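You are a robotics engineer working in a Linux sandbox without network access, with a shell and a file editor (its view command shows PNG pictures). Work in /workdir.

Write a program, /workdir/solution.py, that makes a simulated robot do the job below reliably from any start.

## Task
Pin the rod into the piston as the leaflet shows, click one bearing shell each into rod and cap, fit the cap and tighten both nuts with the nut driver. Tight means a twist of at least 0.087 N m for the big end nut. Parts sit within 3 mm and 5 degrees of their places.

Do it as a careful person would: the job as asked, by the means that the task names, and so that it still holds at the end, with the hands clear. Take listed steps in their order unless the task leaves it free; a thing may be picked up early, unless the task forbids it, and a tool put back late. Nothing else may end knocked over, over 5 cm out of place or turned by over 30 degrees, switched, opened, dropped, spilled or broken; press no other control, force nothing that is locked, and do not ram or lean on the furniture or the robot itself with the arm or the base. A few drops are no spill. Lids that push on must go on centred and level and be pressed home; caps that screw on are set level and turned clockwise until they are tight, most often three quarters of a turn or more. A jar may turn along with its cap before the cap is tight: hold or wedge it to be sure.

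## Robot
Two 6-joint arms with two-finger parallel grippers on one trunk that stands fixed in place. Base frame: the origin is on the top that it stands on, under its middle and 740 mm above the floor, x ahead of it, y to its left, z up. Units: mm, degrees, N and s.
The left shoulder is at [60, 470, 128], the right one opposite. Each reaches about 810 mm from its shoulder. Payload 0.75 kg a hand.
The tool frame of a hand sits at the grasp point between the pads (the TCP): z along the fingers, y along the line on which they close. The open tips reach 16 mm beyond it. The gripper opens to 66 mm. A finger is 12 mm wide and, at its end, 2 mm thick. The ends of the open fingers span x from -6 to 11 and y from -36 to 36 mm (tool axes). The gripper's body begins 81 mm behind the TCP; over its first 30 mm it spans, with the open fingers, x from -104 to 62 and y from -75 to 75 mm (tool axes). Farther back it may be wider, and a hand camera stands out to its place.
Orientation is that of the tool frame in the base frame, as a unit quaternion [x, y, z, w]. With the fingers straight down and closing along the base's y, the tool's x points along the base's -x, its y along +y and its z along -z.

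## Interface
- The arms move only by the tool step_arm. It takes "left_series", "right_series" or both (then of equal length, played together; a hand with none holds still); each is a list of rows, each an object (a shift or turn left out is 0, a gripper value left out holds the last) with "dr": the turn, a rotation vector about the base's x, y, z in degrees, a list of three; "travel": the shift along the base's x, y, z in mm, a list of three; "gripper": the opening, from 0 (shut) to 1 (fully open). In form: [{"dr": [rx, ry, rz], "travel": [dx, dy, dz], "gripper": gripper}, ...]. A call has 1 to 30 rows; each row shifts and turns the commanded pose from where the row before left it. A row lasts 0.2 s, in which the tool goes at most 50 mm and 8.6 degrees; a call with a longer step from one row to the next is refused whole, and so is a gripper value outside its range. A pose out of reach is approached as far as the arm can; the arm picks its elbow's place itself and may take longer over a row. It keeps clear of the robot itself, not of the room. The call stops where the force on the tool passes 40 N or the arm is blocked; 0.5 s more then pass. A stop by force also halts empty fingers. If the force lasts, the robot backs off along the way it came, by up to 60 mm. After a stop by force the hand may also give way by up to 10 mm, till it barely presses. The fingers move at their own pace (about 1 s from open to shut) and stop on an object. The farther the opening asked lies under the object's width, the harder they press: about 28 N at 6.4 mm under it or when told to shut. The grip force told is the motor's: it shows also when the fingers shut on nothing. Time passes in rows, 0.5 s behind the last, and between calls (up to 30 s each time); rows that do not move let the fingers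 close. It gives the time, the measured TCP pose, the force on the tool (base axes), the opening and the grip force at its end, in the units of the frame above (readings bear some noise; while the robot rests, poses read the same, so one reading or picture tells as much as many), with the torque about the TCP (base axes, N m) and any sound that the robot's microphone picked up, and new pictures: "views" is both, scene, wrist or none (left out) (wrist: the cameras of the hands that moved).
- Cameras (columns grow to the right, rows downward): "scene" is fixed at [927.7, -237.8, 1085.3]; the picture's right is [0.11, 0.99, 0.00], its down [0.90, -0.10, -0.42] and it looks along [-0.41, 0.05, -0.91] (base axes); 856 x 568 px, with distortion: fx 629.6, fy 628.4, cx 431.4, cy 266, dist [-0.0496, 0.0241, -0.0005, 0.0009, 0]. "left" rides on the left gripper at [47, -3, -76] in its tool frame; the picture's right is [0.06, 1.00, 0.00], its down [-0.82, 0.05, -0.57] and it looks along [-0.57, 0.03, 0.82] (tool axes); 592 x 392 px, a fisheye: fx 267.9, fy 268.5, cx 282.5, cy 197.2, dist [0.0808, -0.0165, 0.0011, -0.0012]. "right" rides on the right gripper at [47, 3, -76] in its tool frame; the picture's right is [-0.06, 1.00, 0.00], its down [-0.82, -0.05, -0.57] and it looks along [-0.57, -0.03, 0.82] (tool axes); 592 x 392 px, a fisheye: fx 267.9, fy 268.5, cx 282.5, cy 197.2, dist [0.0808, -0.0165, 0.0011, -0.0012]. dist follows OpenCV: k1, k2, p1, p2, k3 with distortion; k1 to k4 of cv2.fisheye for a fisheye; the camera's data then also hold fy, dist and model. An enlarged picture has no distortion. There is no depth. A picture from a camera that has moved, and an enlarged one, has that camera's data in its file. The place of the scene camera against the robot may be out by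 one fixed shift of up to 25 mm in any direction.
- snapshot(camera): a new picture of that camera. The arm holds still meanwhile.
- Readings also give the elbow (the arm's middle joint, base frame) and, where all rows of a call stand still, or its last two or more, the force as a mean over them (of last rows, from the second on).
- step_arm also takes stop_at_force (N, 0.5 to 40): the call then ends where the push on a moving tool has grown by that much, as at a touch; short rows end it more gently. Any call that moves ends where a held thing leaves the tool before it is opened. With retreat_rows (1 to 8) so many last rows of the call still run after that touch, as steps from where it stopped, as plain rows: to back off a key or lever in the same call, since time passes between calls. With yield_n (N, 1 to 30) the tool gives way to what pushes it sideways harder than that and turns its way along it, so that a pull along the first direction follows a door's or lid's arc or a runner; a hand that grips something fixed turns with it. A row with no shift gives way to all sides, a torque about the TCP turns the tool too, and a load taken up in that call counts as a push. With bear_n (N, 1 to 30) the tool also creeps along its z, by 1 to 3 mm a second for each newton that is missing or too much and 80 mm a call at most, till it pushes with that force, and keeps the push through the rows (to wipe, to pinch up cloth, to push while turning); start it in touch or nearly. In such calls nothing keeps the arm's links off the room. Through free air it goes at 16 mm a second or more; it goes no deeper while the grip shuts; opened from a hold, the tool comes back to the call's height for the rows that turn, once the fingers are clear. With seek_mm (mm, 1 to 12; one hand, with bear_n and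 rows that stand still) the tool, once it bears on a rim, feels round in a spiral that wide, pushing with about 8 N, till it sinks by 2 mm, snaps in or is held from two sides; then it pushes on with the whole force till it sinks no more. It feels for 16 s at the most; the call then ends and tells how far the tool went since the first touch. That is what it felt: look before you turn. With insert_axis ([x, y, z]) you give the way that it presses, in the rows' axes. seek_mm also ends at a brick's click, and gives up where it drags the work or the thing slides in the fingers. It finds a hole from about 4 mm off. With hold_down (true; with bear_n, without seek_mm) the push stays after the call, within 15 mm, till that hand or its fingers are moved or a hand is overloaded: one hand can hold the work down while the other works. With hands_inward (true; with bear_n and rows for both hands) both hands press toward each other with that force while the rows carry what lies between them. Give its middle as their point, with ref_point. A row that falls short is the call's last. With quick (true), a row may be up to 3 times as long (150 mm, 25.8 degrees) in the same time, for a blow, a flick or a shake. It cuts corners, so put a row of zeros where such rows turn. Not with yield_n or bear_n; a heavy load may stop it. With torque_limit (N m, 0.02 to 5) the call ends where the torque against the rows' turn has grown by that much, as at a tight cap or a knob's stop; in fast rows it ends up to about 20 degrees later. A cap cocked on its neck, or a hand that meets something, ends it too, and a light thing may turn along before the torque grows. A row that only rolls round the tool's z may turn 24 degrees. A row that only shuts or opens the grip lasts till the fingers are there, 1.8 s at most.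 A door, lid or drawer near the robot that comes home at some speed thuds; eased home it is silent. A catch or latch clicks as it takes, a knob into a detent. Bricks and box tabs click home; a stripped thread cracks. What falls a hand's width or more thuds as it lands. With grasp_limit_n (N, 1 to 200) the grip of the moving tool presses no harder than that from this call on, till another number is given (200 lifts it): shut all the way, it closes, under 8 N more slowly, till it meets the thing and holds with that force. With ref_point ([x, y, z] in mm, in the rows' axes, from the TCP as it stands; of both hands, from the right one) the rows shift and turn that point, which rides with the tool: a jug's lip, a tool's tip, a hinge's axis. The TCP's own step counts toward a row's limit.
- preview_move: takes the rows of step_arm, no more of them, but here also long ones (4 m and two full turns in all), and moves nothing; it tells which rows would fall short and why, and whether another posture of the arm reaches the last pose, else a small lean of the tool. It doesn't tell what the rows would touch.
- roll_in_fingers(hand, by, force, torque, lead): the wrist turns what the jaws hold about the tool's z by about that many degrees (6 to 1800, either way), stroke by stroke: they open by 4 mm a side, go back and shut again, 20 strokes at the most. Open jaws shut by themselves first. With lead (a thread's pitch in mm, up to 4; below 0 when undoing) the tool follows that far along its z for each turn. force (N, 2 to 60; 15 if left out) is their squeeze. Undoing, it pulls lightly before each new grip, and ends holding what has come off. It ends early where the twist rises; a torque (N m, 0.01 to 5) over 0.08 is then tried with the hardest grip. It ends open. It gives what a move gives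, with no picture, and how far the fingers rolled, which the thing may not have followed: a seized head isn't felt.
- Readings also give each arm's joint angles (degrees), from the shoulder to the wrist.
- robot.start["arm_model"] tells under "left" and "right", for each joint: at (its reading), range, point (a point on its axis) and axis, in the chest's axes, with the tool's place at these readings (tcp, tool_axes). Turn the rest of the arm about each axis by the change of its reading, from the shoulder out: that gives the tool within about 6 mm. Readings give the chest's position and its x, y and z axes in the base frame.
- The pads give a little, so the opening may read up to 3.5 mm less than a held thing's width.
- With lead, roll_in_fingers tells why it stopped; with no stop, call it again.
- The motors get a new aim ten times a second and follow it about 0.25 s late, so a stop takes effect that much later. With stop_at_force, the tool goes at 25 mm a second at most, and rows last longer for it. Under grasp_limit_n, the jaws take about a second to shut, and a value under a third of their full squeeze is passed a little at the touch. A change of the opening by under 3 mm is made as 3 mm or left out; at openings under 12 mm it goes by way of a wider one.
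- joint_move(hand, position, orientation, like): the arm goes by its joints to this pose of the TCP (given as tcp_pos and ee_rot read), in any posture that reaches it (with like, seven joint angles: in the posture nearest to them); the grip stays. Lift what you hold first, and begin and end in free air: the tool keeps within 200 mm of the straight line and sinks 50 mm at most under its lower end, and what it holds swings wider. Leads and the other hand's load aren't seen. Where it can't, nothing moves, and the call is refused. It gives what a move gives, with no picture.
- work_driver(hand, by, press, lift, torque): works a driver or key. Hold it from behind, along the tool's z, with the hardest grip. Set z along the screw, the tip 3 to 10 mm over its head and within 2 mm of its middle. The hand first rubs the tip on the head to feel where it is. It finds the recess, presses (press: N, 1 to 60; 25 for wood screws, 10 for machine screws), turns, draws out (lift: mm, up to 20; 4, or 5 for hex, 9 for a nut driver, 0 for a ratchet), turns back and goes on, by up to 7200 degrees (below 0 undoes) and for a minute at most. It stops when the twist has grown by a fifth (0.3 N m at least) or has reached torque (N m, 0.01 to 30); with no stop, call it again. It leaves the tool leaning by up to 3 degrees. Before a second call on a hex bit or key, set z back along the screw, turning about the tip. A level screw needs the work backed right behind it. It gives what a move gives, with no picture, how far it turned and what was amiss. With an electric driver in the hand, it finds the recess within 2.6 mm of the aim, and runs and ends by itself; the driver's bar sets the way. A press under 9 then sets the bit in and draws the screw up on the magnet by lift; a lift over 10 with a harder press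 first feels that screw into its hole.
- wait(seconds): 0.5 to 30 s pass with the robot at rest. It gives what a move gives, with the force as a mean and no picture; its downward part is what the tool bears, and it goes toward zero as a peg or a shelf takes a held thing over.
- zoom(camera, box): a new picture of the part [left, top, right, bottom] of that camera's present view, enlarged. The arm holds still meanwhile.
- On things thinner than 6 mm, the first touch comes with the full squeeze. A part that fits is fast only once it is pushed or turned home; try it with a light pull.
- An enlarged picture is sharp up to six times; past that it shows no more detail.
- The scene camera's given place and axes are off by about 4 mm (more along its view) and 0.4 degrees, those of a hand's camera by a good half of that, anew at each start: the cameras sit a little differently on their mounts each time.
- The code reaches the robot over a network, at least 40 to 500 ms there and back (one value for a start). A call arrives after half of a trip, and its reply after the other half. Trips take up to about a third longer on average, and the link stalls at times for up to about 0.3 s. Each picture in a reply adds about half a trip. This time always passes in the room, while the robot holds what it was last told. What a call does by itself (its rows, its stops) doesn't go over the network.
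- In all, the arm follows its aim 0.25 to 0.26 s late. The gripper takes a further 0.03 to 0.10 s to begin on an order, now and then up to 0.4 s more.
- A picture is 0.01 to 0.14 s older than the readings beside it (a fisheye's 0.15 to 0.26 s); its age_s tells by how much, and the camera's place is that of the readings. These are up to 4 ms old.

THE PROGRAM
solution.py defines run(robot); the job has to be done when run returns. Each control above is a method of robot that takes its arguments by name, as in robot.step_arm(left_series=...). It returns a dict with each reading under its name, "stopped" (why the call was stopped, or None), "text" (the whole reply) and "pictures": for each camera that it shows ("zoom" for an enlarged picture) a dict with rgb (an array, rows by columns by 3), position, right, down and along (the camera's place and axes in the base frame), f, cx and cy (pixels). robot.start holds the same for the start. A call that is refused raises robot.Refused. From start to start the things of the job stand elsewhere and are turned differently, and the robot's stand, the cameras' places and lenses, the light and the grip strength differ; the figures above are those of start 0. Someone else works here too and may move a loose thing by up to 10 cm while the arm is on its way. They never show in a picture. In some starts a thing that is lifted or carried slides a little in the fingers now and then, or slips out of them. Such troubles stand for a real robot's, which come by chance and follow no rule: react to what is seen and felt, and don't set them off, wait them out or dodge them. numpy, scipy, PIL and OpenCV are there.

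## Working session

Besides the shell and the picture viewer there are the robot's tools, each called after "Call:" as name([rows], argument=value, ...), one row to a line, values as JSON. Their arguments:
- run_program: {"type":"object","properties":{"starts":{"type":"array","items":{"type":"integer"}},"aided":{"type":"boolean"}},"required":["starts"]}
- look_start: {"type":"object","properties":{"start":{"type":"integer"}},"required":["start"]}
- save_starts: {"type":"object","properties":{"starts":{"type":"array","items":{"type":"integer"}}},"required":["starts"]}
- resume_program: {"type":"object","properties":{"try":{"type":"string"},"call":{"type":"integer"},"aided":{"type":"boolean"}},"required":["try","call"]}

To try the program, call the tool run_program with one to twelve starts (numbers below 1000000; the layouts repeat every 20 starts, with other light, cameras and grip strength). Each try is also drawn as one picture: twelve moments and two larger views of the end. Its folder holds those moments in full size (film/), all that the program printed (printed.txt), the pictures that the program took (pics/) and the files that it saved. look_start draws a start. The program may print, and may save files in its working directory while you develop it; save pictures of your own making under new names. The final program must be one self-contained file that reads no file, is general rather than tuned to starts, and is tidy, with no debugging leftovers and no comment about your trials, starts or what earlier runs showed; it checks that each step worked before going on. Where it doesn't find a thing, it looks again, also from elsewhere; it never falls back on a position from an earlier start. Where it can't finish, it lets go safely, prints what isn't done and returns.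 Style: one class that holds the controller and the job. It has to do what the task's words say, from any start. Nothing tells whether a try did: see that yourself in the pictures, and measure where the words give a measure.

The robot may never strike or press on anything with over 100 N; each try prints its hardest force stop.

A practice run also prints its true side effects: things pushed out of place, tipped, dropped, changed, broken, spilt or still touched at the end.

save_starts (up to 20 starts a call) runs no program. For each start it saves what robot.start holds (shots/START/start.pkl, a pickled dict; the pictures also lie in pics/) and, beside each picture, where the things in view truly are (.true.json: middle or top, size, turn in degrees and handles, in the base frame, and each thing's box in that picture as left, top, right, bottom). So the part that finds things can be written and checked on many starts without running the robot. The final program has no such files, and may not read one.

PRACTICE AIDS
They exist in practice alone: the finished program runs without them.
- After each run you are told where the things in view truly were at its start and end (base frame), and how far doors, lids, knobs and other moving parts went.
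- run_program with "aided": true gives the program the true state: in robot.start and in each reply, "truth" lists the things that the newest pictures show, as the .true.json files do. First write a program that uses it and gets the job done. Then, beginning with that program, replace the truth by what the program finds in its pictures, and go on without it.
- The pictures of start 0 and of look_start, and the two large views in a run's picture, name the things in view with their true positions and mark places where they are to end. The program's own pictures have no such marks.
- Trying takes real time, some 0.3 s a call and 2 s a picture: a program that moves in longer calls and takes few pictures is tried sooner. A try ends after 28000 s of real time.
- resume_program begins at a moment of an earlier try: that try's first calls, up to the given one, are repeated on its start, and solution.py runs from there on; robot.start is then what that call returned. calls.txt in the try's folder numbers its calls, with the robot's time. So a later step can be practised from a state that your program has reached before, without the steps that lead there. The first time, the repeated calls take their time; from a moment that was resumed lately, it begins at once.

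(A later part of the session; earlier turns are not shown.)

View /workdir/pics/m.png

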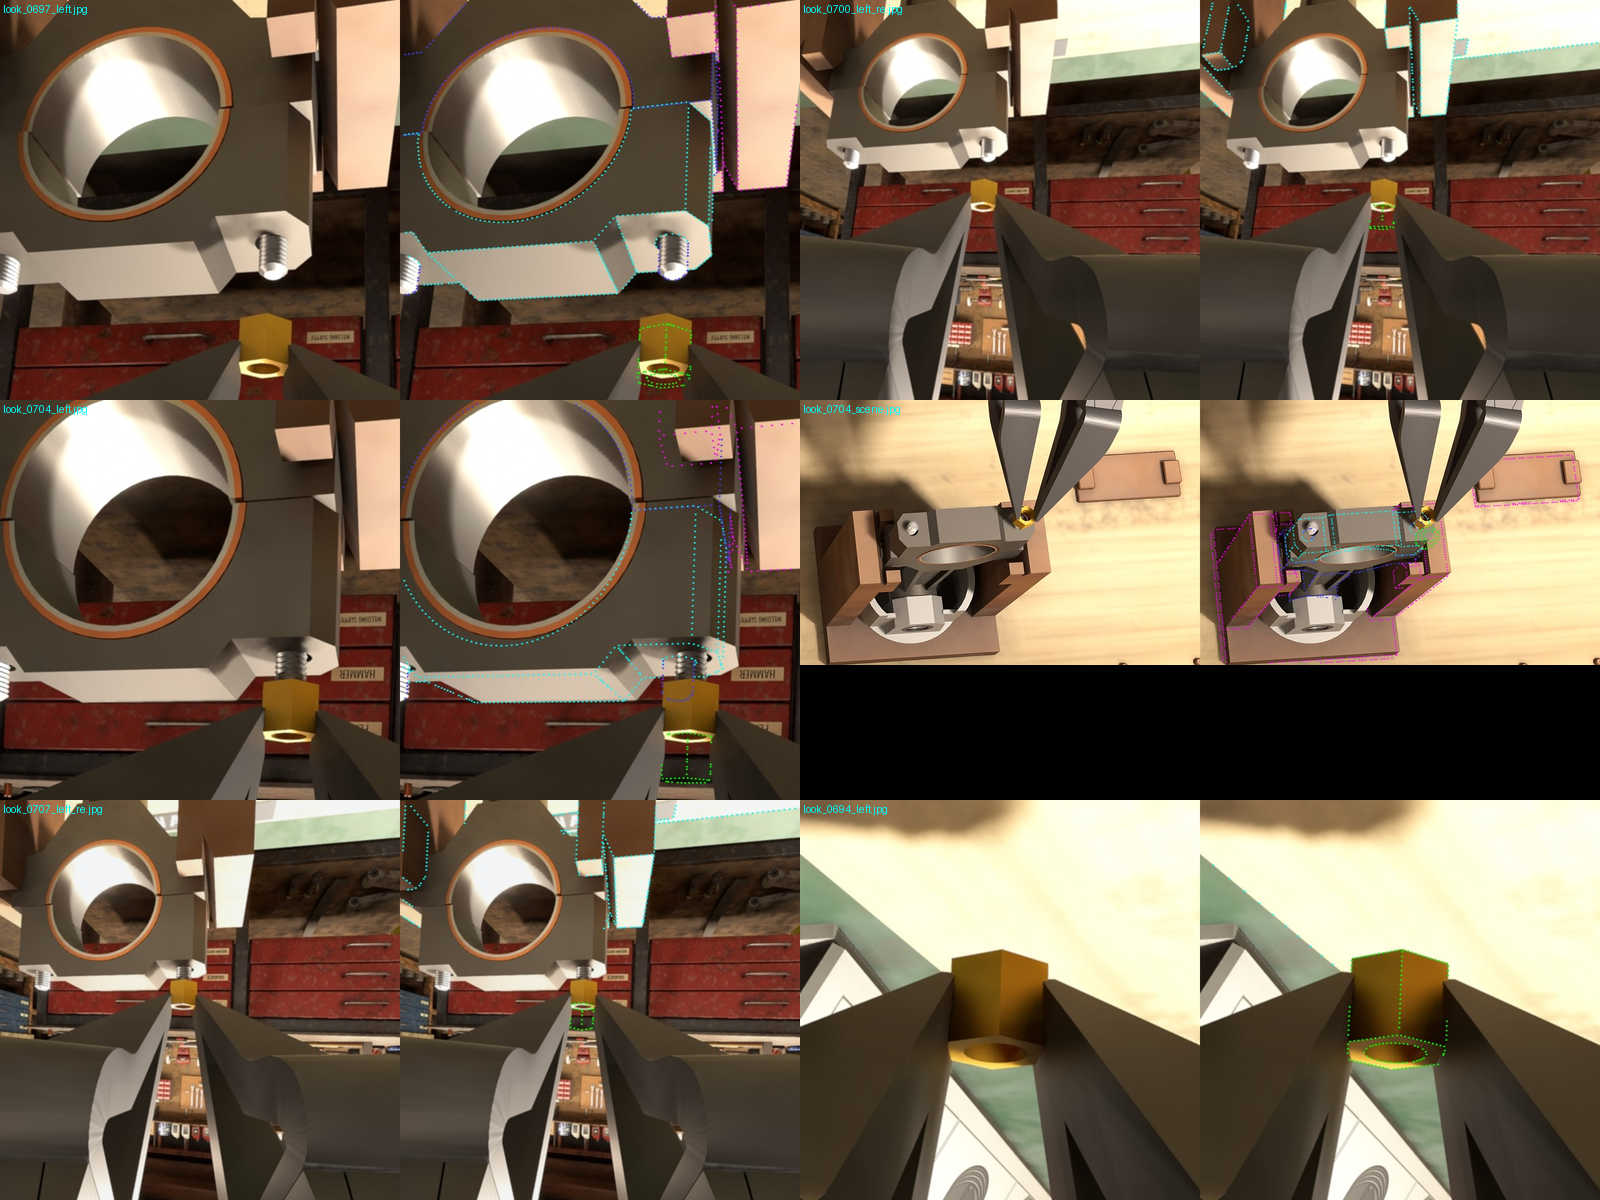

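```bash
cd /workdir; grep -H -B3 -E "rediscover .* True" runs/05[6-9]*/log.txt runs/06*/log.txt | grep -A1 follow_board | grep rediscover | cut -c6-170; sed -n 1,208p src/c_fit.py
```

```text
056_start20/log.txt:[66 t104] rediscover piston True [-2.92  1.6  -1.37  0.88  1.65  0.92] 1.7s
056_start20/log.txt:[368 t515] rediscover cap True [-0.35  0.64  1.29 -2.76 -0.01 -0.71] 1.0s
056_start20/log.txt:[424 t588] rediscover nut 1 True [-0.25  0.1  -1.44 -0.18 -0.73 -0.04] 0.9s
056_start20/log.txt:[471 t644] rediscover nut 2 True [ 0.08 -0.08 -0.4   0.24  0.03 -0.12] 0.5s
056_start25/log.txt:[44 t62] rediscover piston True [ 0.76  0.85 -2.24  0.5  -0.99  1.83] 1.2s
056_start30/log.txt:[76 t97] rediscover piston True [ 0.15 -0.29 -0.13 -0.27 -0.11  0.22] 1.8s
057_start27/log.txt:[61 t90] rediscover piston True [-2.24 -2.02 -2.65 -1.67  1.77 -1.33] 1.7s
057_start27/log.txt:[99 t154] rediscover piston True [ 2.12  2.53 -4.13  2.26 -2.13 -3.64] 1.9s
057_start27/log.txt:[590 t848] rediscover nut 1 True [  1.47   1.35  -8.21   7.6  -10.85  -0.3 ] 0.8s
057_start27/log.txt:[1753 t3353] rediscover nut 2 True [-0.39  0.33 -1.97  1.52  2.64 -0.05] 0.6s
057_start27/log.txt:[1759 t3357] rediscover nut 2 True [ 0.24 -0.12  0.35 -1.23 -1.58 -0.02] 0.3s
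057_start27/log.txt:[1765 t3362] rediscover nut 2 True [ 0.02 -0.    0.11 -0.03  0.08  0.  ] 0.3s
057_start27/log.txt:[1771 t3369] rediscover nut 2 True [-0.15 -0.01  0.13 -0.05 -0.01 -0.08] 0.6s
057_start27/log.txt:[1973 t3717] rediscover driver True [ 2.81 -0.02 -2.88 -0.14 -4.05 -0.02] 0.8s
057_start56/log.txt:[58 t84] rediscover piston True [-6.34 -0.99 -8.84 -1.25  4.75  1.03] 1.7s
060_start16/log.txt:[113 t165] rediscover nut 2 True [-3.99 -1.82 -7.57  7.42 -0.52 -3.94] 0.8s
060_start7/log.txt:[54 t78] rediscover nut 1 True [-0.2  -0.15 -0.16  2.77  0.81 -0.22] 0.7s
060_start7/log.txt:[60 t85] rediscover nut 1 True [ 0.11 -0.12  0.16  0.27  0.07 -0.05] 0.7s
061_start47/log.txt:[87 t138] rediscover piston True [ 2.03  0.42 -0.42 -0.5  -0.59 -4.45] 1.5s
061_start47/log.txt:[372 t582] rediscover shell 2 True [ 0.19  1.28 -1.79 -4.44 -0.19 -0.43] 0.8s
063_start13/log.txt:[223 t359] rediscover rod True [-0.1  -0.8  -9.9  -0.17  0.13  0.11] 1.4s
063_start13/log.txt:[289 t472] rediscover rod True [-12.88   0.06   3.59  -0.12  -8.17   0.39] 1.7s
063_start3/log.txt:[166 t279] rediscover rod True [ 1.7   0.42  5.3  -0.36  1.79  0.07] 1.5s
063_start4/log.txt:[346 t508] rediscover driver True [-1.57 -1.45 -9.77 -1.91  2.44 -0.25] 0.7s
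063_start6/log.txt:[461 t801] rediscover cap True [ -0.69 -11.79   6.91  25.14  -0.82   1.33] 1.1s
063_start6/log.txt:[495 t867] rediscover cap True [ 0.11 -0.34 -0.03  0.42 -0.15 -0.27] 1.0s
063_start6/log.txt:[504 t876] rediscover cap True [ 0.01 -0.36  0.78  0.25 -0.22 -0.16] 0.9s
064_start23/log.txt:[462 t652] rediscover shell 2 True [-0.07 -0.3  -0.79 -4.96 -0.36 -0.  ] 0.9s
064_start23/log.txt:[627 t876] rediscover cap True [-0.01  0.45 -1.93 -4.39 -0.12  0.15] 0.7s
064_start23/log.txt:[700 t973] rediscover nut 1 True [  0.1  -10.97   2.06   9.33   0.53   0.18] 0.7s
064_start23/log.txt:[707 t979] rediscover nut 1 True [ 0.16 -3.04 -0.93 26.75  0.02  0.81] 0.7s
064_start26/log.txt:[59 t97] rediscover piston True [-0.92  1.04 -2.06  1.22  1.15  0.69] 1.1s
064_start26/log.txt:[110 t188] rediscover piston True [ 2.33 -1.1  -0.2   0.16 -0.56  3.95] 1.5s
064_start26/log.txt:[118 t215] rediscover piston True [ 3.1  -2.59 -4.66 -2.5  -3.17  1.89] 1.6s
064_start26/log.txt:[247 t411] rediscover rod True [-0.09  0.17 -7.   -3.28  0.24  0.01] 1.2s
064_start26/log.txt:[417 t676] rediscover shell 2 True [ 0.07  2.07 -1.47 -4.75 -0.05 -0.21] 0.6s
064_start26/log.txt:[840 t1382] rediscover driver True [ 0.49  0.14 -4.45  0.06 -0.55 -0.18] 0.9s
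064_start28/log.txt:[86 t106] rediscover piston True [ 1.94  0.44 -0.23 -0.55 -0.42 -4.45] 1.4s
064_start28/log.txt:[172 t224] rediscover rod True [ 6.94  0.01  3.14 -0.03  5.3   0.14] 1.7s
064_start45/log.txt:[121 t166] rediscover piston True [ 1.52 -1.19 -2.3  -1.53 -2.15  1.24] 1.3s
064_start96/log.txt:[60 t85] rediscover piston True [-2.95 -1.09 -3.86 -0.72  2.29 -1.26] 1.3s
064_start96/log.txt:[92 t138] rediscover piston True [ 0.92 -1.05 -2.51 -1.45 -1.75  1.51] 1.3s
064_start96/log.txt:[137 t192] rediscover rod True [-0.03 -1.86 -4.68  4.   -0.04 -0.11] 1.2s


# ---------------------------------------------------------------- fitting things to pictures
# Things form a tree: each has a pose in the frame of its parent (None is the world) and a shape. A view
# is a picture with the name of what carries its camera and the camera's pose on that.

def lineage(things, name):
    return [] if name is None else [name] + lineage(things, things[name].parent)


def world_pose(things, name):
    return functools.reduce(np.matmul, [things[n].pose for n in lineage(things, name)[::-1]], np.eye(4))


def spread(shift, turn):
    """A covariance from the doubts in mm and in degrees, each one number or three."""
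    return np.diag(np.r_[np.broadcast_to(shift, 3), np.broadcast_to(turn, 3)].astype(float) ** 2)


def carried(T):
    """The matrix that turns a small twist in a frame into the same move, told in the frame T of it."""
    R = T[:3, :3].T
    out = np.kron(np.eye(2), R)
    out[:3, 3:] = R @ np.cross(np.eye(3), T[:3, 3]).T * np.pi / 180
    return out


def edge_rows(views, things, free, used, spacing):
    """For each view, the model edges that it should show, how they move with the free things and how far off they may be."""
    names = [name for name in things if things[name].shape is not None]
    places = {name: world_pose(things, name) for name in things}
    out = []
    for view in views:
        camera = places[view.carrier] @ view.mount
        bodies = [(things[n].shape if n in used else blind(things[n].shape), places[n]) for n in names]
        rows = []
        for name, index in zip(names, visible_edges(view.picture, camera, bodies, spacing)):
            if not len(index):
                continue
            shape, L = things[name].shape, inv(camera) @ places[name]
            pixels, normals = edge_pixels(view.picture, L, shape, index)
            local, points = apply(L, shape.points[index]), apply(places[name], shape.points[index])
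            slope = np.stack([((project(view.picture, local + 0.01 * e) - pixels) * normals).sum(1) * 100
                              for e in camera[:3, :3]], 1)
            J = [np.zeros((len(index), 0))]
            for mover in free:
                sign = (mover in lineage(things, name)) - (mover in lineage(things, view.carrier))
                R, arm = places[mover][:3, :3], points - places[mover][:3, 3]
                J += [sign * slope @ R, sign * np.cross(arm, slope) @ R * np.pi / 180]
            rows.append((pixels, normals, np.concatenate(J, 1), np.full(len(index), name, object),
                         np.maximum(0.17 * np.linalg.norm(slope, axis=1), 1.3)))
        if rows:
            out.append((view.picture, *map(np.concatenate, zip(*rows))))
    return out


def edge_evidence(rows, reach):
    """The edges found near the model's: offsets, how good each is, the Jacobian, the owners and the tolerances."""
    found = [edge_candidates(*row[:3], reach, 3 + reach // 8) for row in rows]
    offsets, strength = map(np.concatenate, zip(*found))
    quality = np.minimum(strength / 3.5, 1) ** 2 * (strength / np.maximum(strength.max(1, keepdims=True), 1e-6)) ** 0.3
    return offsets, quality, *map(np.concatenate, list(zip(*rows))[3:])


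def settle_on_edges(offsets, quality, J, starts, widths, pull, stiffness):
    """Robust fits from several starts at once, against a prior at pull: moves, scores and precisions."""
    x, every = starts, np.arange(len(J))
    outer = (J[:, :, None] * J[:, None, :]).reshape(len(J), -1)
    offsets, quality = offsets.astype(np.float32), quality.astype(np.float32)
    for share in (0.5, 0.3, 0.2, 0.12, 0.07, 0.03, 0, 0):
        scale = np.maximum(share * widths, 1.1).astype(np.float32)
        miss = (offsets - (x @ J.T).astype(np.float32)[:, :, None]) / scale[:, None]
        weight = quality / (1 + miss * miss) ** 2
        chosen = weight.argmax(2)
        weight = weight.max(2)
        trust = weight / (3 * scale ** 2)
        precision = (trust @ outer).reshape(len(x), J.shape[1], -1) + stiffness
        x = np.linalg.solve(precision, ((trust * offsets[every, chosen]) @ J + stiffness @ pull)[..., None])[..., 0]
    return x, weight.sum(1) / 2 - ((x - pull) @ stiffness * (x - pull)).sum(1) / 2, precision


def fit(views, things, free, prior, used, seed=0, tries=40):
    """Fits the free things to the pictures' edges; prior is the covariance of their twists, each in its own frame.

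    Only the edges of the used things count, and a seed above 0 begins at a random place. Returns the poses, their
    twists and covariance, a score and, for each used thing, the share and the number of edge points that met an edge.
    """
    stiffness, doubt, dice = np.linalg.inv(prior), prior, np.random.default_rng(seed)
    expected = {name: things[name].pose for name in free}
    things = {name: Record(**vars(thing)) for name, thing in things.items()}
    result = Record(covariance=prior, score=0.0, match={})
    if seed:
        doubt = prior / 2
        for name, twist in zip(free, dice.multivariate_normal(np.zeros(len(prior)), prior).reshape(-1, 2, 3)):
            things[name].pose = things[name].pose @ pose(*twist)
    for _ in range(5):
        rows = edge_rows(views, things, free, used, 4.0)
        if not rows:
            break
        J = np.concatenate([r[3] for r in rows])
        widths = np.sqrt((J @ doubt * J).sum(1))
        reach = int(np.clip(2.5 * np.percentile(widths, 80), 4, 48))
        offsets, quality, J, owners, tolerances = edge_evidence(rows, reach)
        pull = np.concatenate([twist_of(inv(things[name].pose) @ expected[name]) for name in free])
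        starts = dice.multivariate_normal(np.zeros(len(pull)), doubt, tries if reach > 5 else 1, check_valid="ignore")
        starts[0] = 0
        moves, scores, precisions = settle_on_edges(offsets, quality, J, starts, widths, pull, stiffness)
        best = scores.argmax()
        for k, name in enumerate(free):
            things[name].pose = things[name].pose @ pose(*moves[best, 6 * k:6 * k + 6].reshape(2, 3))
        met = ((np.abs(offsets - (J @ moves[best])[:, None]) < tolerances[:, None]) & (quality > 0.25)).any(1)
        result = Record(covariance=np.linalg.inv(precisions[best]), score=float(scores[best]),
                        match={name: (float(met[owners == name].mean()), int(met[owners == name].sum()))
                               for name in set(owners)})
        if reach <= 6 and np.percentile(np.abs(J @ moves[best]), 90) < 1.5:
            break
        doubt = 0.05 * doubt + 0.05 * np.outer(moves[best], moves[best]) + result.covariance
    result.poses = {name: things[name].pose for name in free}
    result.twists = np.concatenate([twist_of(inv(expected[name]) @ things[name].pose) for name in free])
    return result


def edge_maps(picture, tolerance):
    """For eight directions, how clearly an edge with that normal passes near each pixel."""
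    tones = edge_image(picture)
    gx, gy = (cv2.Sobel(tones, cv2.CV_32F, *order) / 8 for order in ((1, 0), (0, 1)))
    xx, xy, yy = (cv2.GaussianBlur(p.mean(2), (0, 0), 1) for p in (gx * gx, gx * gy, gy * gy))
    maps = []
    for angle in np.arange(8) * np.pi / 8:
        c, s = np.float32([np.cos(angle), np.sin(angle)])
        power = np.maximum(c * c * xx + 2 * c * s * xy + s * s * yy, 0)
        edge = np.minimum(np.sqrt(power) / 6, 1) * (power / (xx + yy + 0.5)) ** 5
        edge = cv2.GaussianBlur(cv2.dilate(edge, np.ones((2 * tolerance + 1,) * 2)), (0, 0), 0.6 * tolerance + 0.3)
        edge = edge - 0.7 * cv2.blur(edge, (12 * tolerance + 13,) * 2)
        edge[[0, -1]], edge[:, [0, -1]] = 0, 0
        maps.append(edge)
    return np.array(maps)


def search_plane(picture, camera, shape, base, xs, ys, yaws, tolerance, count, covers=(), points=200):
    """The best few places for a shape that stands at pose(x, y, yaw) @ base, in a picture without distortion."""
    maps = edge_maps(picture, tolerance)
    height, width = maps.shape[1:]
    K = np.array([[picture["f"], 0, picture["cx"]], [0, picture.get("fy", picture["f"]), picture["cy"]], [0, 0, 1]])
    grid = np.stack(np.meshgrid(xs, ys, [0]), -1).reshape(-1, 3).astype(float)
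    middle = grid.mean(0)
    offsets = ((grid - middle) @ camera[:3, :3] @ K.T).astype(np.float32)
    everywhere = dict(picture, rgb=np.zeros((9999, 9999, 0)), cx=5000, cy=5000)
    scores = []
    for yaw in yaws:
        T = pose(middle, (0, 0, yaw)) @ base
        index = visible_edges(everywhere, camera, [(shape, T), *covers], 2.0 * tolerance)[0]
        index = index[::len(index) // points + 1]
        normals = edge_pixels(picture, inv(camera) @ T, shape, index)[1]
        bins = np.round(np.arctan2(normals[:, 1], normals[:, 0]) * 8 / np.pi).astype(int) % 8
        u, v, w = (apply(inv(camera) @ T, shape.points[index]) @ K.T).astype(np.float32).T[:, :, None] + offsets.T[:, None]
        w = np.maximum(w, 1)
        column, row = (u / w + 0.5).clip(0, width - 1).astype(int), (v / w + 0.5).clip(0, height - 1).astype(int)
        scores.append(maps[bins[:, None], row, column].sum(0) / max(len(index), 1))
    scores = np.array(scores).reshape(len(yaws), len(ys), len(xs))
    peaks = np.argwhere(scores == maximum_filter(scores, 5))
    peaks = peaks[np.argsort(-scores[tuple(peaks.T)])[:count]]
    return [(pose((xs[i], ys[j], 0), (0, 0, yaws[k])) @ base, float(scores[k, j, i])) for k, j, i in peaks]


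def from_above(values, picture, camera, height, step):
    """A picture's values on a grid at this height round the board, that grid, and where the picture covers it."""
    grid = np.stack(np.meshgrid(np.arange(-420, 175, step), np.arange(-600, 600, step), [height]), -1)[:, :, 0]
    local = apply(inv(camera), grid)
    pixels = project(picture, local).reshape(*grid.shape[:2], 2).astype(np.float32)
    pixels[unit(local)[..., 2] < 0.5] = -9
    inside = ((pixels > 2) & (pixels < np.array(values.shape[::-1]) - 3)).all(2)
    return cv2.remap(values, pixels, None, cv2.INTER_LINEAR, borderMode=cv2.BORDER_REPLICATE), grid, inside


def peaks_of(score, grid, apart, least):
    peaks = (score == maximum_filter(score, apart)) & (score > least)
    return sorted(zip(score[peaks], grid[peaks]), key=lambda spot: -spot[0])


def brass_spots(picture, camera, height):
    """The places at this height where something small and brass coloured shows, the clearest first."""
    red, green, blue = np.log(picture["rgb"].astype(np.float32) + 10).transpose(2, 0, 1)
    brass = green - blue - 2 * np.maximum(red - green - 0.38, 0) - np.maximum(green - red, 0)
    flat, grid, inside = from_above(brass, picture, camera, height, 1.5)
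    flat = cv2.GaussianBlur(flat, (0, 0), 1.5)
    score = flat - cv2.morphologyEx(flat, cv2.MORPH_OPEN, cv2.getStructuringElement(cv2.MORPH_ELLIPSE, (17, 17)))
    board = (np.abs(grid[..., 0] + 20) < 145) & (np.abs(grid[..., 1]) < 325)
    return peaks_of(np.minimum(score, flat - np.median(flat[board])) * inside, grid, 11, 0.3)


def changed_spots(picture, earlier, camera, known):
    """The places where a picture differs from an earlier one, the clearest first, apart from the known sets of points."""
    now, before = edge_image(picture), edge_image(earlier)
    before = before * np.median(now / before, (0, 1))
    change = np.maximum(now - cv2.dilate(before, np.ones((3, 3))), cv2.erode(before, np.ones((3, 3))) - now).max(2)
    change = np.clip(change / 10 - 0.7, 0, 1).astype(np.float32)
    for points in known:
        cv2.fillConvexPoly(change, cv2.convexHull(project(picture, apply(inv(camera), points)).astype(np.int32)), 0)
    flat, grid, inside = from_above(change, picture, camera, 20, 3)
    return peaks_of(cv2.GaussianBlur(flat * inside, (0, 0), 4), grid, 25, 0.06)


def straightened(picture):
    """The scene picture without its lens distortion."""
    K = np.array([[picture["f"], 0, picture["cx"]], [0, picture.get("fy", picture["f"]), picture["cy"]], [0, 0, 1]])
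    flat = {key: value for key, value in picture.items() if key not in ("dist", "model", "tones")}
    return dict(flat, rgb=cv2.undistort(np.ascontiguousarray(picture["rgb"]), K, np.array(picture.get("dist", np.zeros(5)))))
```

```bash
cd /workdir; cat dev/off.py | head -70; cat /tmp/p22.py; cat dev/tools.py | grep -n "def " ; cat dev/rec.py; sed -n '/^def plan_path/,$p' src/d_arm.py; grep -n "LOADS" src/*.py | head -3
```

```text
"""offline job from a checkpoint or a saved start"""
from dv import *
class Fake:
    n=0
    class Refused(Exception): pass
    def __init__(s,start): s.start=start
    def snapshot(s,camera): return s.start
def fresh(start):
    os.chdir('/tmp'); J=Dev(Fake(pickle.load(open(f'/workdir/shots/{start}/start.pkl','rb')))); J.log=lambda *a:print(*a); return J
def offline(ck,start=0):
    J=fresh(start); vars(J).update(pickle.load(open(ck,'rb')))
    for a in J.arms.values():
        a.snags=getattr(a,"snags",[])
    for n in J.things:
        if n in J.models: J.things[n].shape=J.models[n].shape
    return J
def layout(k):
    """surveyed and parked"""
    f=f'/workdir/dev/cache/lay{k}.pkl'
    if not os.path.exists(f):
        J=fresh(k); v=J.view('scene'); J.find_board(v); J.find_leaflet(v); J.spot_nuts(v); print([J.where(n)[:3,3] for n in NUTS if n in J.things]); os.makedirs('/workdir/dev/cache',exist_ok=True)
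        pickle.dump((J.where('leaflet'),J.things['scene camera'].pose,J.arms['left'].base),open(f,'wb'))
    J=fresh(k); L,C,B=pickle.load(open(f,'rb'))
    J.things['leaflet']=Record(pose=L,parent=None,shape=J.models['leaflet'].shape); J.put('scene camera',C,spread(1,0.1))
    B=inv(BOARD[k])
    for side in SIDES: J.arms[side].base=B; J.note_posture(side,PARKING[side].copy())
    return J
def why(J,side,T,gap,name):
    a=J.arms[side]; B=J.surroundings(side,(OTHER[side],name)); q=J.posture(side,T)
    r=np.minimum(q-JOINT_RANGE[:,0],JOINT_RANGE[:,1]-q)
    return 'room %.0f(j%d) hand %.1f arm %.0f'%(r.min(),r.argmin(),clearance(T[None],hand_body(gap),B,30)[0],arm_clearance(side,q+a.offsets,a.base,B,60)[0])
def stage(J,n):
    """things as after step n"""
    J.things['piston'].pose=spin(2,180)
    if n>=2: J.things['rod'].pose=pose(166*Z)
    if n>=3: J.put('pin',pose(46*Z),spread(1,1),'piston')
    if n>=4: J.put('shell 1',np.eye(4),spread(1,1),'rod')
    if n>=5: J.put('shell 2',np.eye(4),spread(1,1),'cap')
    if n>=6: J.things['cap'].pose=pose(166*Z)@spin(0,180)
    return J
import sys; sys.path.insert(0,'/workdir/dev')
from off import *
def test(run,name,call,place):
    d='/workdir/runs/'+run; J=offline(d+'/ck_s1.pkl'); J.overlays=False; J.time_limit=9999
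    P={p['call']:(p,n,kw,last) for p,n,kw,last in runpics(d) if call-2<=p['call']<=call+1}
    print({k:(v[1],v[0]['cam']) for k,v in P.items()})
    p,_,_,last=P[call]; side=p['cam']
    for s in SIDES: J.note_posture(s,read_posture(last,s)); J.arms[s].gap=last[s+'_finger_gap']; J.things[s].shape=hand_shape(round(J.arms[s].gap))
    rec=lambda k:Record(picture=P[k][0],carrier=P[k][0]['cam']+' camera',mount=np.eye(4))
    J.lost.add(name); J.unsettle(side+' rest',3*ARM_DOUBTS['rest']); J.recognise([rec(call-1)],())
    J.view=lambda c,pts=None: rec(call+1) if call+1 in P and P[call+1][0]['cam']=='scene' else rec(call)
    t=time.time(); ok=J.search(rec(call),name,np.array(place,float),85); print(run,ok,twist_of(J.where(name)),f'{time.time()-t:.1f}s',J.last_fit.match)
    J.draw([rec(call),J.view(0)],[name],('board',),None,'_'+run)
for a in eval(sys.argv[1]): test(*a)
4:def loadpic(path):
9:def overlay(pic,cam,bodies,scale=1,spacing=3,colors=None):
20:def tile(ims,out,cols=2,w=None):
29:def toolpose(r,h):
31:def runpics(d):
import pickle, time
class Rec:
    """dev only: records calls and replies"""
    def __init__(s, robot):
        s.r=robot; s.start=robot.start; s.Refused=robot.Refused; s.f=open('calls.pkl','wb'); s.n=0
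        s.put('start',{},robot.start,0)
    def put(s,name,kw,r,dt):
        q=dict(r); q['pictures']={c:{k:v for k,v in p.items() if k!='rgb'} for c,p in r.get('pictures',{}).items()}
        pickle.dump((s.n,name,kw,q,dt),s.f); s.f.flush(); s.n+=1
    def __getattr__(s,name):
        def f(**kw):
            t=time.time()
            r=getattr(s.r,name)(**kw); s.put(name,kw,r,time.time()-t); return r
        return f
def load(d):
    out=[]
    with open(d+'/calls.pkl','rb') as f:
        while True:
            try: out.append(pickle.load(f))
            except EOFError: return out
def plan_path(start, goal, room, margin):
    """Postures between which the arm can go straight and keep the margin (less near ends that have less), or None."""
    ends = np.array([start, goal])
    have = room(ends) - 0.5
    dice = np.random.default_rng(0)

    def free_part(a, b):
        way = between(a, b, 14)
        away = np.linalg.norm((way[:, None] - ends) * LEVERS, axis=2)
        good = room(way) >= np.minimum(margin, (have + 0.15 * np.maximum(away - 25, 0)).min(1))
        return way if good.all() else way[:good.argmin()]

    def free(a, b):
        way = free_part(a, b)
        return len(way) and np.allclose(way[-1], b)

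    def grow(tree, aim):
        near = min(tree, key=lambda path: norm((path[-1] - aim) * LEVERS))
        way = free_part(near[-1], aim)
        arrived = len(way) and np.allclose(way[-1], aim)
        if len(way) > 2 or arrived:
            tree.append(near + [way[-1 if arrived else -2]])
        return arrived

    trees = [[start]], [[goal]]
    path = [start, goal] if free(start, goal) else None
    for count in range(400 * (path is None)):
        tree, other = trees[count % 2], trees[1 - count % 2]
        aim = start + (goal - start) * dice.random() + dice.normal(size=6) * (40 + count) / np.sqrt(LEVERS * 3)
        aim = (aim - [0, 15, 0, 0, 0, 0]).clip(*JOINT_RANGE.T)
        grow(tree, aim)
        if len(tree) > 1 and grow(other, tree[-1][-1]):
            path = trees[0][-1] + trees[1][-1][-2::-1]
            break
    for _ in range(30 * (path is not None and len(path) > 2)):
        i, j = np.sort(dice.choice(len(path) - 1, 2, replace=False))
        a, b = (path[k] + (path[k + 1] - path[k]) * share
                for k, share in zip((i, j), dice.uniform(-0.3, 1.3, 2).clip(0, 1)))
        if free(a, b):
            path = path[:i + 1] + [a, b] + path[j + 1:]
    return path
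src/b_models.py:11:LOADS = {"piston": (3.4, 33), "rod": (4.0, -52), "pin": (0.8, 0), "cap": (1.6, -14), "driver": (0.6, 55)}  # N, and at which z
src/e_job.py:566:        for name, (weight, height) in LOADS.items():
```

```bash
cd /workdir; cat src/b_models.py
```

```text
# ---------------------------------------------------------------- the things of the job
# The world is the board's frame: its origin lies on the table under the piston's axis, x runs along
# the wrist pin away from the robot and y along the board towards the nut driver.

BOARD_TOP, PIN_HEIGHT, ROD_LENGTH, STUD_Y, STUD_TOP, CAP_BOSS, NUT_HEIGHT = 15.0, 46.0, 120.0, 31.0, 31.0, 24.0, 9.0
SHELL_BORE, SPLIT_FACE, PITCH, SOCKET_DEPTH, HOLDER_DEPTH = 21.2, 165.3, 1.0, 8.1, 30.0
HOMES = {"piston": (0, 0, 0), "rod": (-70, -160, 151.6), "pin": (60, -150, 34.5), "cap": (-70, 160, 48),
         "shell 1": (60, -270, 46.1), "shell 2": (-40, -270, 46.1), "driver": (20, 280, BOARD_TOP)}
LOADS = {"piston": (3.4, 33), "rod": (4.0, -52), "pin": (0.8, 0), "cap": (1.6, -14), "driver": (0.6, 55)}  # N, and at which z
GROUND_BOXES = np.array([(-900, 900, -1200, 1200, -100, 0), (-170, 130, -340, 340, 0, BOARD_TOP)])


def ground_at(place):
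    """The height of the board or the table under a place."""
    return BOARD_TOP * (abs(place[0] + 20) < 150 and abs(place[1]) < 340)


def both_sides(outline):
    outline = np.array(outline, float)
    return np.r_[outline, (outline * [-1, 1])[::-1]]


def mirrored(boxes, axis):
    """Boxes (x0, x1, y0, y1, z0, z1) together with their mirror images."""
    boxes = np.array(boxes, float).reshape(-1, 3, 2)
    images = boxes.copy()
    images[:, axis] = -boxes[:, axis, ::-1]
    return np.r_[boxes, images].reshape(-1, 6)


def shifted(boxes, x, y):
    return np.array(boxes, float).reshape(-1, 6) + [x, x, y, y, 0, 0]


def blind(shape):
    """A solid that only hides what lies behind it."""
    return trimmed(shape, np.zeros(len(shape.points), bool))


def see_through(shape):
    """The edges of a solid, which hide nothing."""
    return Record(**dict(vars(shape), triangles=shape.triangles[:0], facing=shape.facing[:0]))


def model(shapes, boxes):
    """What a thing looks like, and the boxes that the hands keep out of."""
    return Record(shape=joined(shapes), boxes=np.array(boxes, float).reshape(-1, 6))


def board_model():
    def vee(width, mouth, top, bottom):
        return [(width, BOARD_TOP), (width, top), (mouth, top), (0, bottom), (-mouth, top), (-width, top),
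                (-width, BOARD_TOP)]

    def at(name, *shapes):
        return moved(pose((*HOMES[name][:2], 0)), joined(shapes))

    shapes = [prism(rectangle(-170, 130, -340, 340), 2, 0, 13.5, step=4, bare=(0,)),
              marking(rectangle(108.8, 125, -85, 85), 2, 15.2, 1, step=3), block(-46, 46, -56, 56, 15, 29)]
    for s in (-1, 1):
        shapes.append(prism(np.array([(40.2, 29), (56, 29), (56, 161), (44, 161), (40.2, 153)]) * [s, 1], 0, -22, 22))
        shapes += [prism(np.array([(11.2, 133), (22, 133), (22, 161), (15, 161), (11.2, 153)]) * [t, 1],
                         1, s * 32, s * 40.2) for t in (-1, 1)]
        shapes += [at("rod", block(-20.8, 20.8, s * 27.1, s * 39.7, 15, 129.3)),
                   at("pin", prism(vee(16.4, 8.3, 31, 23), 0, s * 12, s * 20))]
    shapes += [at("rod", block(-20.8, 20.8, -27.1, 27.1, 15, 42.7)), at("cap", block(-15.8, 15.8, -34.9, 34.9, 15, 18.3)),
               at("driver", block(-20, 20, -20, 20, 15, 45), marking(arc(8.65), 2, 45, 1))]
    shapes += [at(name, prism(vee(29.3, 21.2, 37, 16), 0, -6, 6)) for name in ("shell 1", "shell 2")]
    boxes = [[(-46, 46, -56, 56, 0, 29), (57, 63, 137, 143, 0, 20), (57, 63, 187, 193, 0, 20)],
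             mirrored([(-22, 22, 40.2, 56, 0, 161), *mirrored([(11.2, 22, 32, 45, 133, 161)], 0)], 1),
             shifted([*mirrored([(-21, 21, 27, 40, 0, 130)], 1), (-21, 21, -40, 40, 0, 43)], *HOMES["rod"][:2]),
             shifted(mirrored([(12, 20, -16.4, 16.4, 0, 31)], 0), *HOMES["pin"][:2]),
             shifted((-16, 16, -35, 35, 0, 19), *HOMES["cap"][:2]),
             shifted((-20, 20, -20, 20, 0, 45), *HOMES["driver"][:2])]
    boxes += [shifted((-6, 6, -29.3, 29.3, 0, 37), *HOMES[name][:2]) for name in ("shell 1", "shell 2")]
    return model(shapes, np.concatenate(boxes))


def piston_model():
    """It stands on its crown. A ring shuts the bore at -x, so the pin goes in at +x."""
    shapes = [lathe([(36, 15), (36, 30)], 2, count=48), marking(arc(7, centre=(0, PIN_HEIGHT)), 0, -28.8, -1)]
    for s in (-1, 1):
        boss = both_sides([(18, 30), (15.8, 55), (8, 62)])
        shapes += [see_through(prism(boss, 0, s * 10.9, s * 29)), blind(prism(boss, 0, s * 10.9, s * 27)),
                   marking(arc(10.15, centre=(0, PIN_HEIGHT)), 0, s * 29, s),
                   marking(arc(9.1, centre=(0, PIN_HEIGHT)), 0, s * 10.9, -s),
                   prism(np.r_[arc(36, 50.3, 129.7, 11), arc(31.8, 136.3, 43.7, 11)] * [1, s], 2, 30, 67)]
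        webs = joined([block(s * 20, s * 22.9, t * 15, t * 24.5, 30, 56) for t in (-1, 1)])
        shapes.append(trimmed(webs, (webs.points[:, 2] > 55.9) & (np.abs(np.abs(webs.points[:, 1]) - 19) < 3.5)))
    return model(shapes, [(-35, 35, -10, 10, 15, 30), (-30, 30, -20, 20, 15, 30),
                          *mirrored([(10.9, 29, -16.5, 16.5, 15, 55), (10.9, 29, -11, 11, 15, 62),
                                     (20, 23, -25, 25, 15, 56)], 0),
                          *mirrored([(-23, 23, 22, 29, 15, 67), (-14, 14, 29, 36, 15, 67), (-20, 20, 29, 33, 15, 67)], 1)])


def rod_model():
    """Its origin is the middle of the big end; z runs along the studs and x along the bores."""
    big_end = np.r_[[(12, -40.1), (26.3, -21.7), (39, -21.7), (39, 0)], arc(23.5, 0, -180, 25),
                    [(-39, 0), (-39, -21.7), (-26.3, -21.7), (-12, -40.1)]]
    shapes = [prism(big_end, 0, -10, 10, step=1), prism(both_sides([(12, -40.1), (8.1, -106.9)]), 0, -7, 7),
              lathe([(15.5, -10), (15.5, 10)], 0, (0, -ROD_LENGTH), step=1)]
    for s in (-1, 1):
        shapes += [lathe([(3, 0), (3, STUD_TOP - 1), (2, STUD_TOP)], 2, (0, s * STUD_Y), 16, step=0.7, crease=50),
                   marking(arc(9.1, centre=(0, -ROD_LENGTH)), 0, s * 10, s)]
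    return model(shapes, [(-10, 10, -15.5, 15.5, -135.5, -104.5), (-7, 7, -11, 11, -105, -40),
                          (-10, 10, -22, 22, -40, -22),
                          *mirrored([(-10, 10, 22, 39, -22, 0), (-3, 3, 28, 34, 0, STUD_TOP)], 1)])


def cap_model():
    """Its origin is the middle of its bore; z points out of the split face."""
    arch = prism(np.r_[[(17.5, -29), (21.5, -24), (23.51, -24)], arc(23.5, 0, -180, 25),
                       [(-23.51, -24), (-21.5, -24), (-17.5, -29)]], 0, -10, 10, step=1)
    shapes = [trimmed(arch, (np.abs(arch.points[:, 1]) < 23.2) | (arch.points[:, 2] > -3))]
    for s in (-1, 1):
        boss = prism(both_sides([(10, 23.5), (10, 35), (5, 39)]) * [1, s], 2, -CAP_BOSS, 0, step=1)
        hole = arc(3.45, count=16, centre=(0, s * STUD_Y))
        shapes += [trimmed(boss, np.abs(boss.points[:, 1]) > 23.8), marking(hole, 2, 0, 1), marking(hole, 2, -CAP_BOSS, -1)]
    return model(shapes, [(-10, 10, -21, 21, -29, -22), *mirrored([(-10, 10, 21, 39, -CAP_BOSS, 0)], 1)])


def shell_model():
    """It lies in its frame as the cap does."""
    return model([prism(np.r_[arc(23.5, 0, -180, 25), arc(SHELL_BORE, -180, 0, 25)], 0, -10.2, 10.2, step=1)]
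                 + [marking(rectangle(-10.2, 10.2, s * SHELL_BORE, s * 22.3), 2, 0, 1, step=1) for s in (-1, 1)],
                 [(-10.2, 10.2, -15, 15, -23.5, -SHELL_BORE), *mirrored([(-10.2, 10.2, 17, 23.5, -16, 0)], 1)])


def pin_model():
    return model([lathe([(7.6, -28), (9, -25.75), (9, 25.75), (7.6, 28)], 0, step=1, crease=50)]
                 + [marking(arc(5.43), 0, s * 28, s) for s in (-1, 1)], (-28, 28, -9, 9, -9, 9))


def hexagon(across, height):
    """Its flats face along x."""
    return lift(arc(across / np.sqrt(3), 30, 390, 6), 2, height)


def nut_model():
    holes = [marking(arc(3.27, count=24), 2, height, side, step=0.5) for height, side in ((0, -1), (NUT_HEIGHT, 1))]
    return model([loft([hexagon(10, 0), hexagon(10, NUT_HEIGHT)], step=0.5), *holes], (-5, 5, -5.5, 5.5, 0, NUT_HEIGHT))


def driver_model():
    """Its origin is the mouth of the socket, whose corners point along x; z runs up to the handle."""
    lobes = arc(1, count=36) * (1 - 0.07 * np.cos(np.radians(np.arange(36) * 60)))[:, None]
    handle = [lift(lobes * r, 2, z) for r, z in ((8.5, 39.2), (14.9, 45.9), (14.9, 91.8), (11.4, 98))]
    return model([loft(handle, crease=40, bare=(1, 2)), lathe([(4.3, 18.4), (4.3, 39.2)], 2, bare=(0,)),
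                  lathe([(7.8, 0), (7.8, 18.4), (6.3, 19.9)], 2, step=1, crease=60)],
                 [(-15, 15, -15, 15, 39, 98), (-7.5, 7.5, -7.5, 7.5, 0, 39)])


def leaflet_model():
    """Its frame lies in its face: the origin is the middle of the foot edge and z runs up the page."""
    card = block(-2, 0, -210, 210, 0, 304, step=6)
    return model([trimmed(card, card.points[:, 0] > -0.5), marking(rectangle(-202, 202, 7, 273), 0, 0.1, 1, step=8)],
                 [(-8, 0, -210, 210, 0, 304), (-90, 0, -210, 210, 0, 130)])


ON_SIDE = spin(1, 90)
RESTS = {  # the poses in which a part lies on flat ground, each with the turn after which it looks the same
    "piston": [(pose(-BOARD_TOP * Z), 180)], "rod": [(pose((52, 0, 10)) @ ON_SIDE, 360)],
    "pin": [(pose(9 * Z, -90 * Z), 180), (pose(28 * Z, -90 * Y), 1)],
    "cap": [(pose((14, 0, 10)) @ ON_SIDE, 360), (spin(0, 180), 180), (pose(29 * Z), 180)],
    "shell": [(pose((14, 0, 10.2)) @ ON_SIDE, 360), (spin(0, 180), 180), (pose(23.5 * Z), 180)],
    "driver": [(pose((0, 55, 13.8), 90 * X), 360)], "nut": [(np.eye(4), 60), (pose((0, -4.5, 5), 90 * Z) @ ON_SIDE, 180)]}
LEAFLET_LEAN = pose((96, 0, 1), (0, -29.5, 0))


# ---------------------------------------------------------------- the hand, in the tool's axes

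PAD = np.array([3.3, 0, 16.1])
FINGER_SECTIONS = [(16.1, -1.6, 8.2, 0, 0.8), (0, -7.3, 11.3, 1.7, 7.1), (-25, -16.4, 16.4, 4.3, 19.7),
                   (-40, -21.8, 19, 5.8, 26), (-46, -24, 24, 6.4, 42), (-76, -30, 22, 9, 42)]
FINGER_EDGES = [((8.23, 0.05, 16.43), (-1.6, -0.19, 15.83)), ((-1.6, -0.19, 15.83), (-19.2, 4.72, -32.8)),
                ((9.48, -0.06, 13.9), (15.86, 17.55, -20.9)), ((1.7, 1.9, -2.2), (-10.5, 5.24, -36.3)),
                ((2.1, 1.86, -1.8), (6.01, 4.0, -22.6)), ((9.0, 0.5, 12.3), (15.3, 4.08, -20.9))]
PALM_BOXES = np.array([(-22, 22, -76, 76, -111, -76), (34, 63, -17, 17, -98, -66), (-119, -60, -28, 28, -146, -89),
                       (-62, 36, -26, 26, -200, -105)], float)
CAMERA_MOUNTS = {"left": pose((47.1, -2.8, -75.5), (-28.07, -26.4, 83.6)),
                 "right": pose((46.94, 2.83, -76.07), (-26.84, -28.52, 90.2))}


def finger_rings(gap, side):
    return np.array([lift(rectangle(x0, x1, side * (gap / 2 + y0), side * (gap / 2 + y1)), 2, z)
                     for z, x0, x1, y0, y1 in FINGER_SECTIONS])


def hand_boxes(gap):
    fingers = [(b[1], b[2], gap / 2 + a[3], gap / 2 + b[4], b[0], a[0])
               for a, b in zip(FINGER_SECTIONS, FINGER_SECTIONS[1:])]
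    return np.r_[PALM_BOXES, mirrored(fingers, 1)]


@functools.cache
def hand_shape(gap):
    """The hand as something that hides things."""
    return blind(joined([loft(finger_rings(gap, s) * [1.04, 1, 1] + [0, 0, 0.6], step=99) for s in (-1, 1)]
                        + [block(*box, step=99) for box in PALM_BOXES[[0, 2, 3]]]))


def finger_lines(gap):
    """The edges of the fingers that the hand's own camera always sees."""
    lines = np.array([(np.array(line) + [0, gap / 2, 0]) * [1, s, 1] for line in FINGER_EDGES for s in (-1, 1)])
    shape = edge_points(np.concatenate([lines, np.tile(X, (len(lines), 2, 1))], 1), 1.0, 0)
    shape.left = shape.right = unit(CAMERA_MOUNTS["left"][:3, 3] - shape.points)
    shape.sharp[:] = True
    return shape
```

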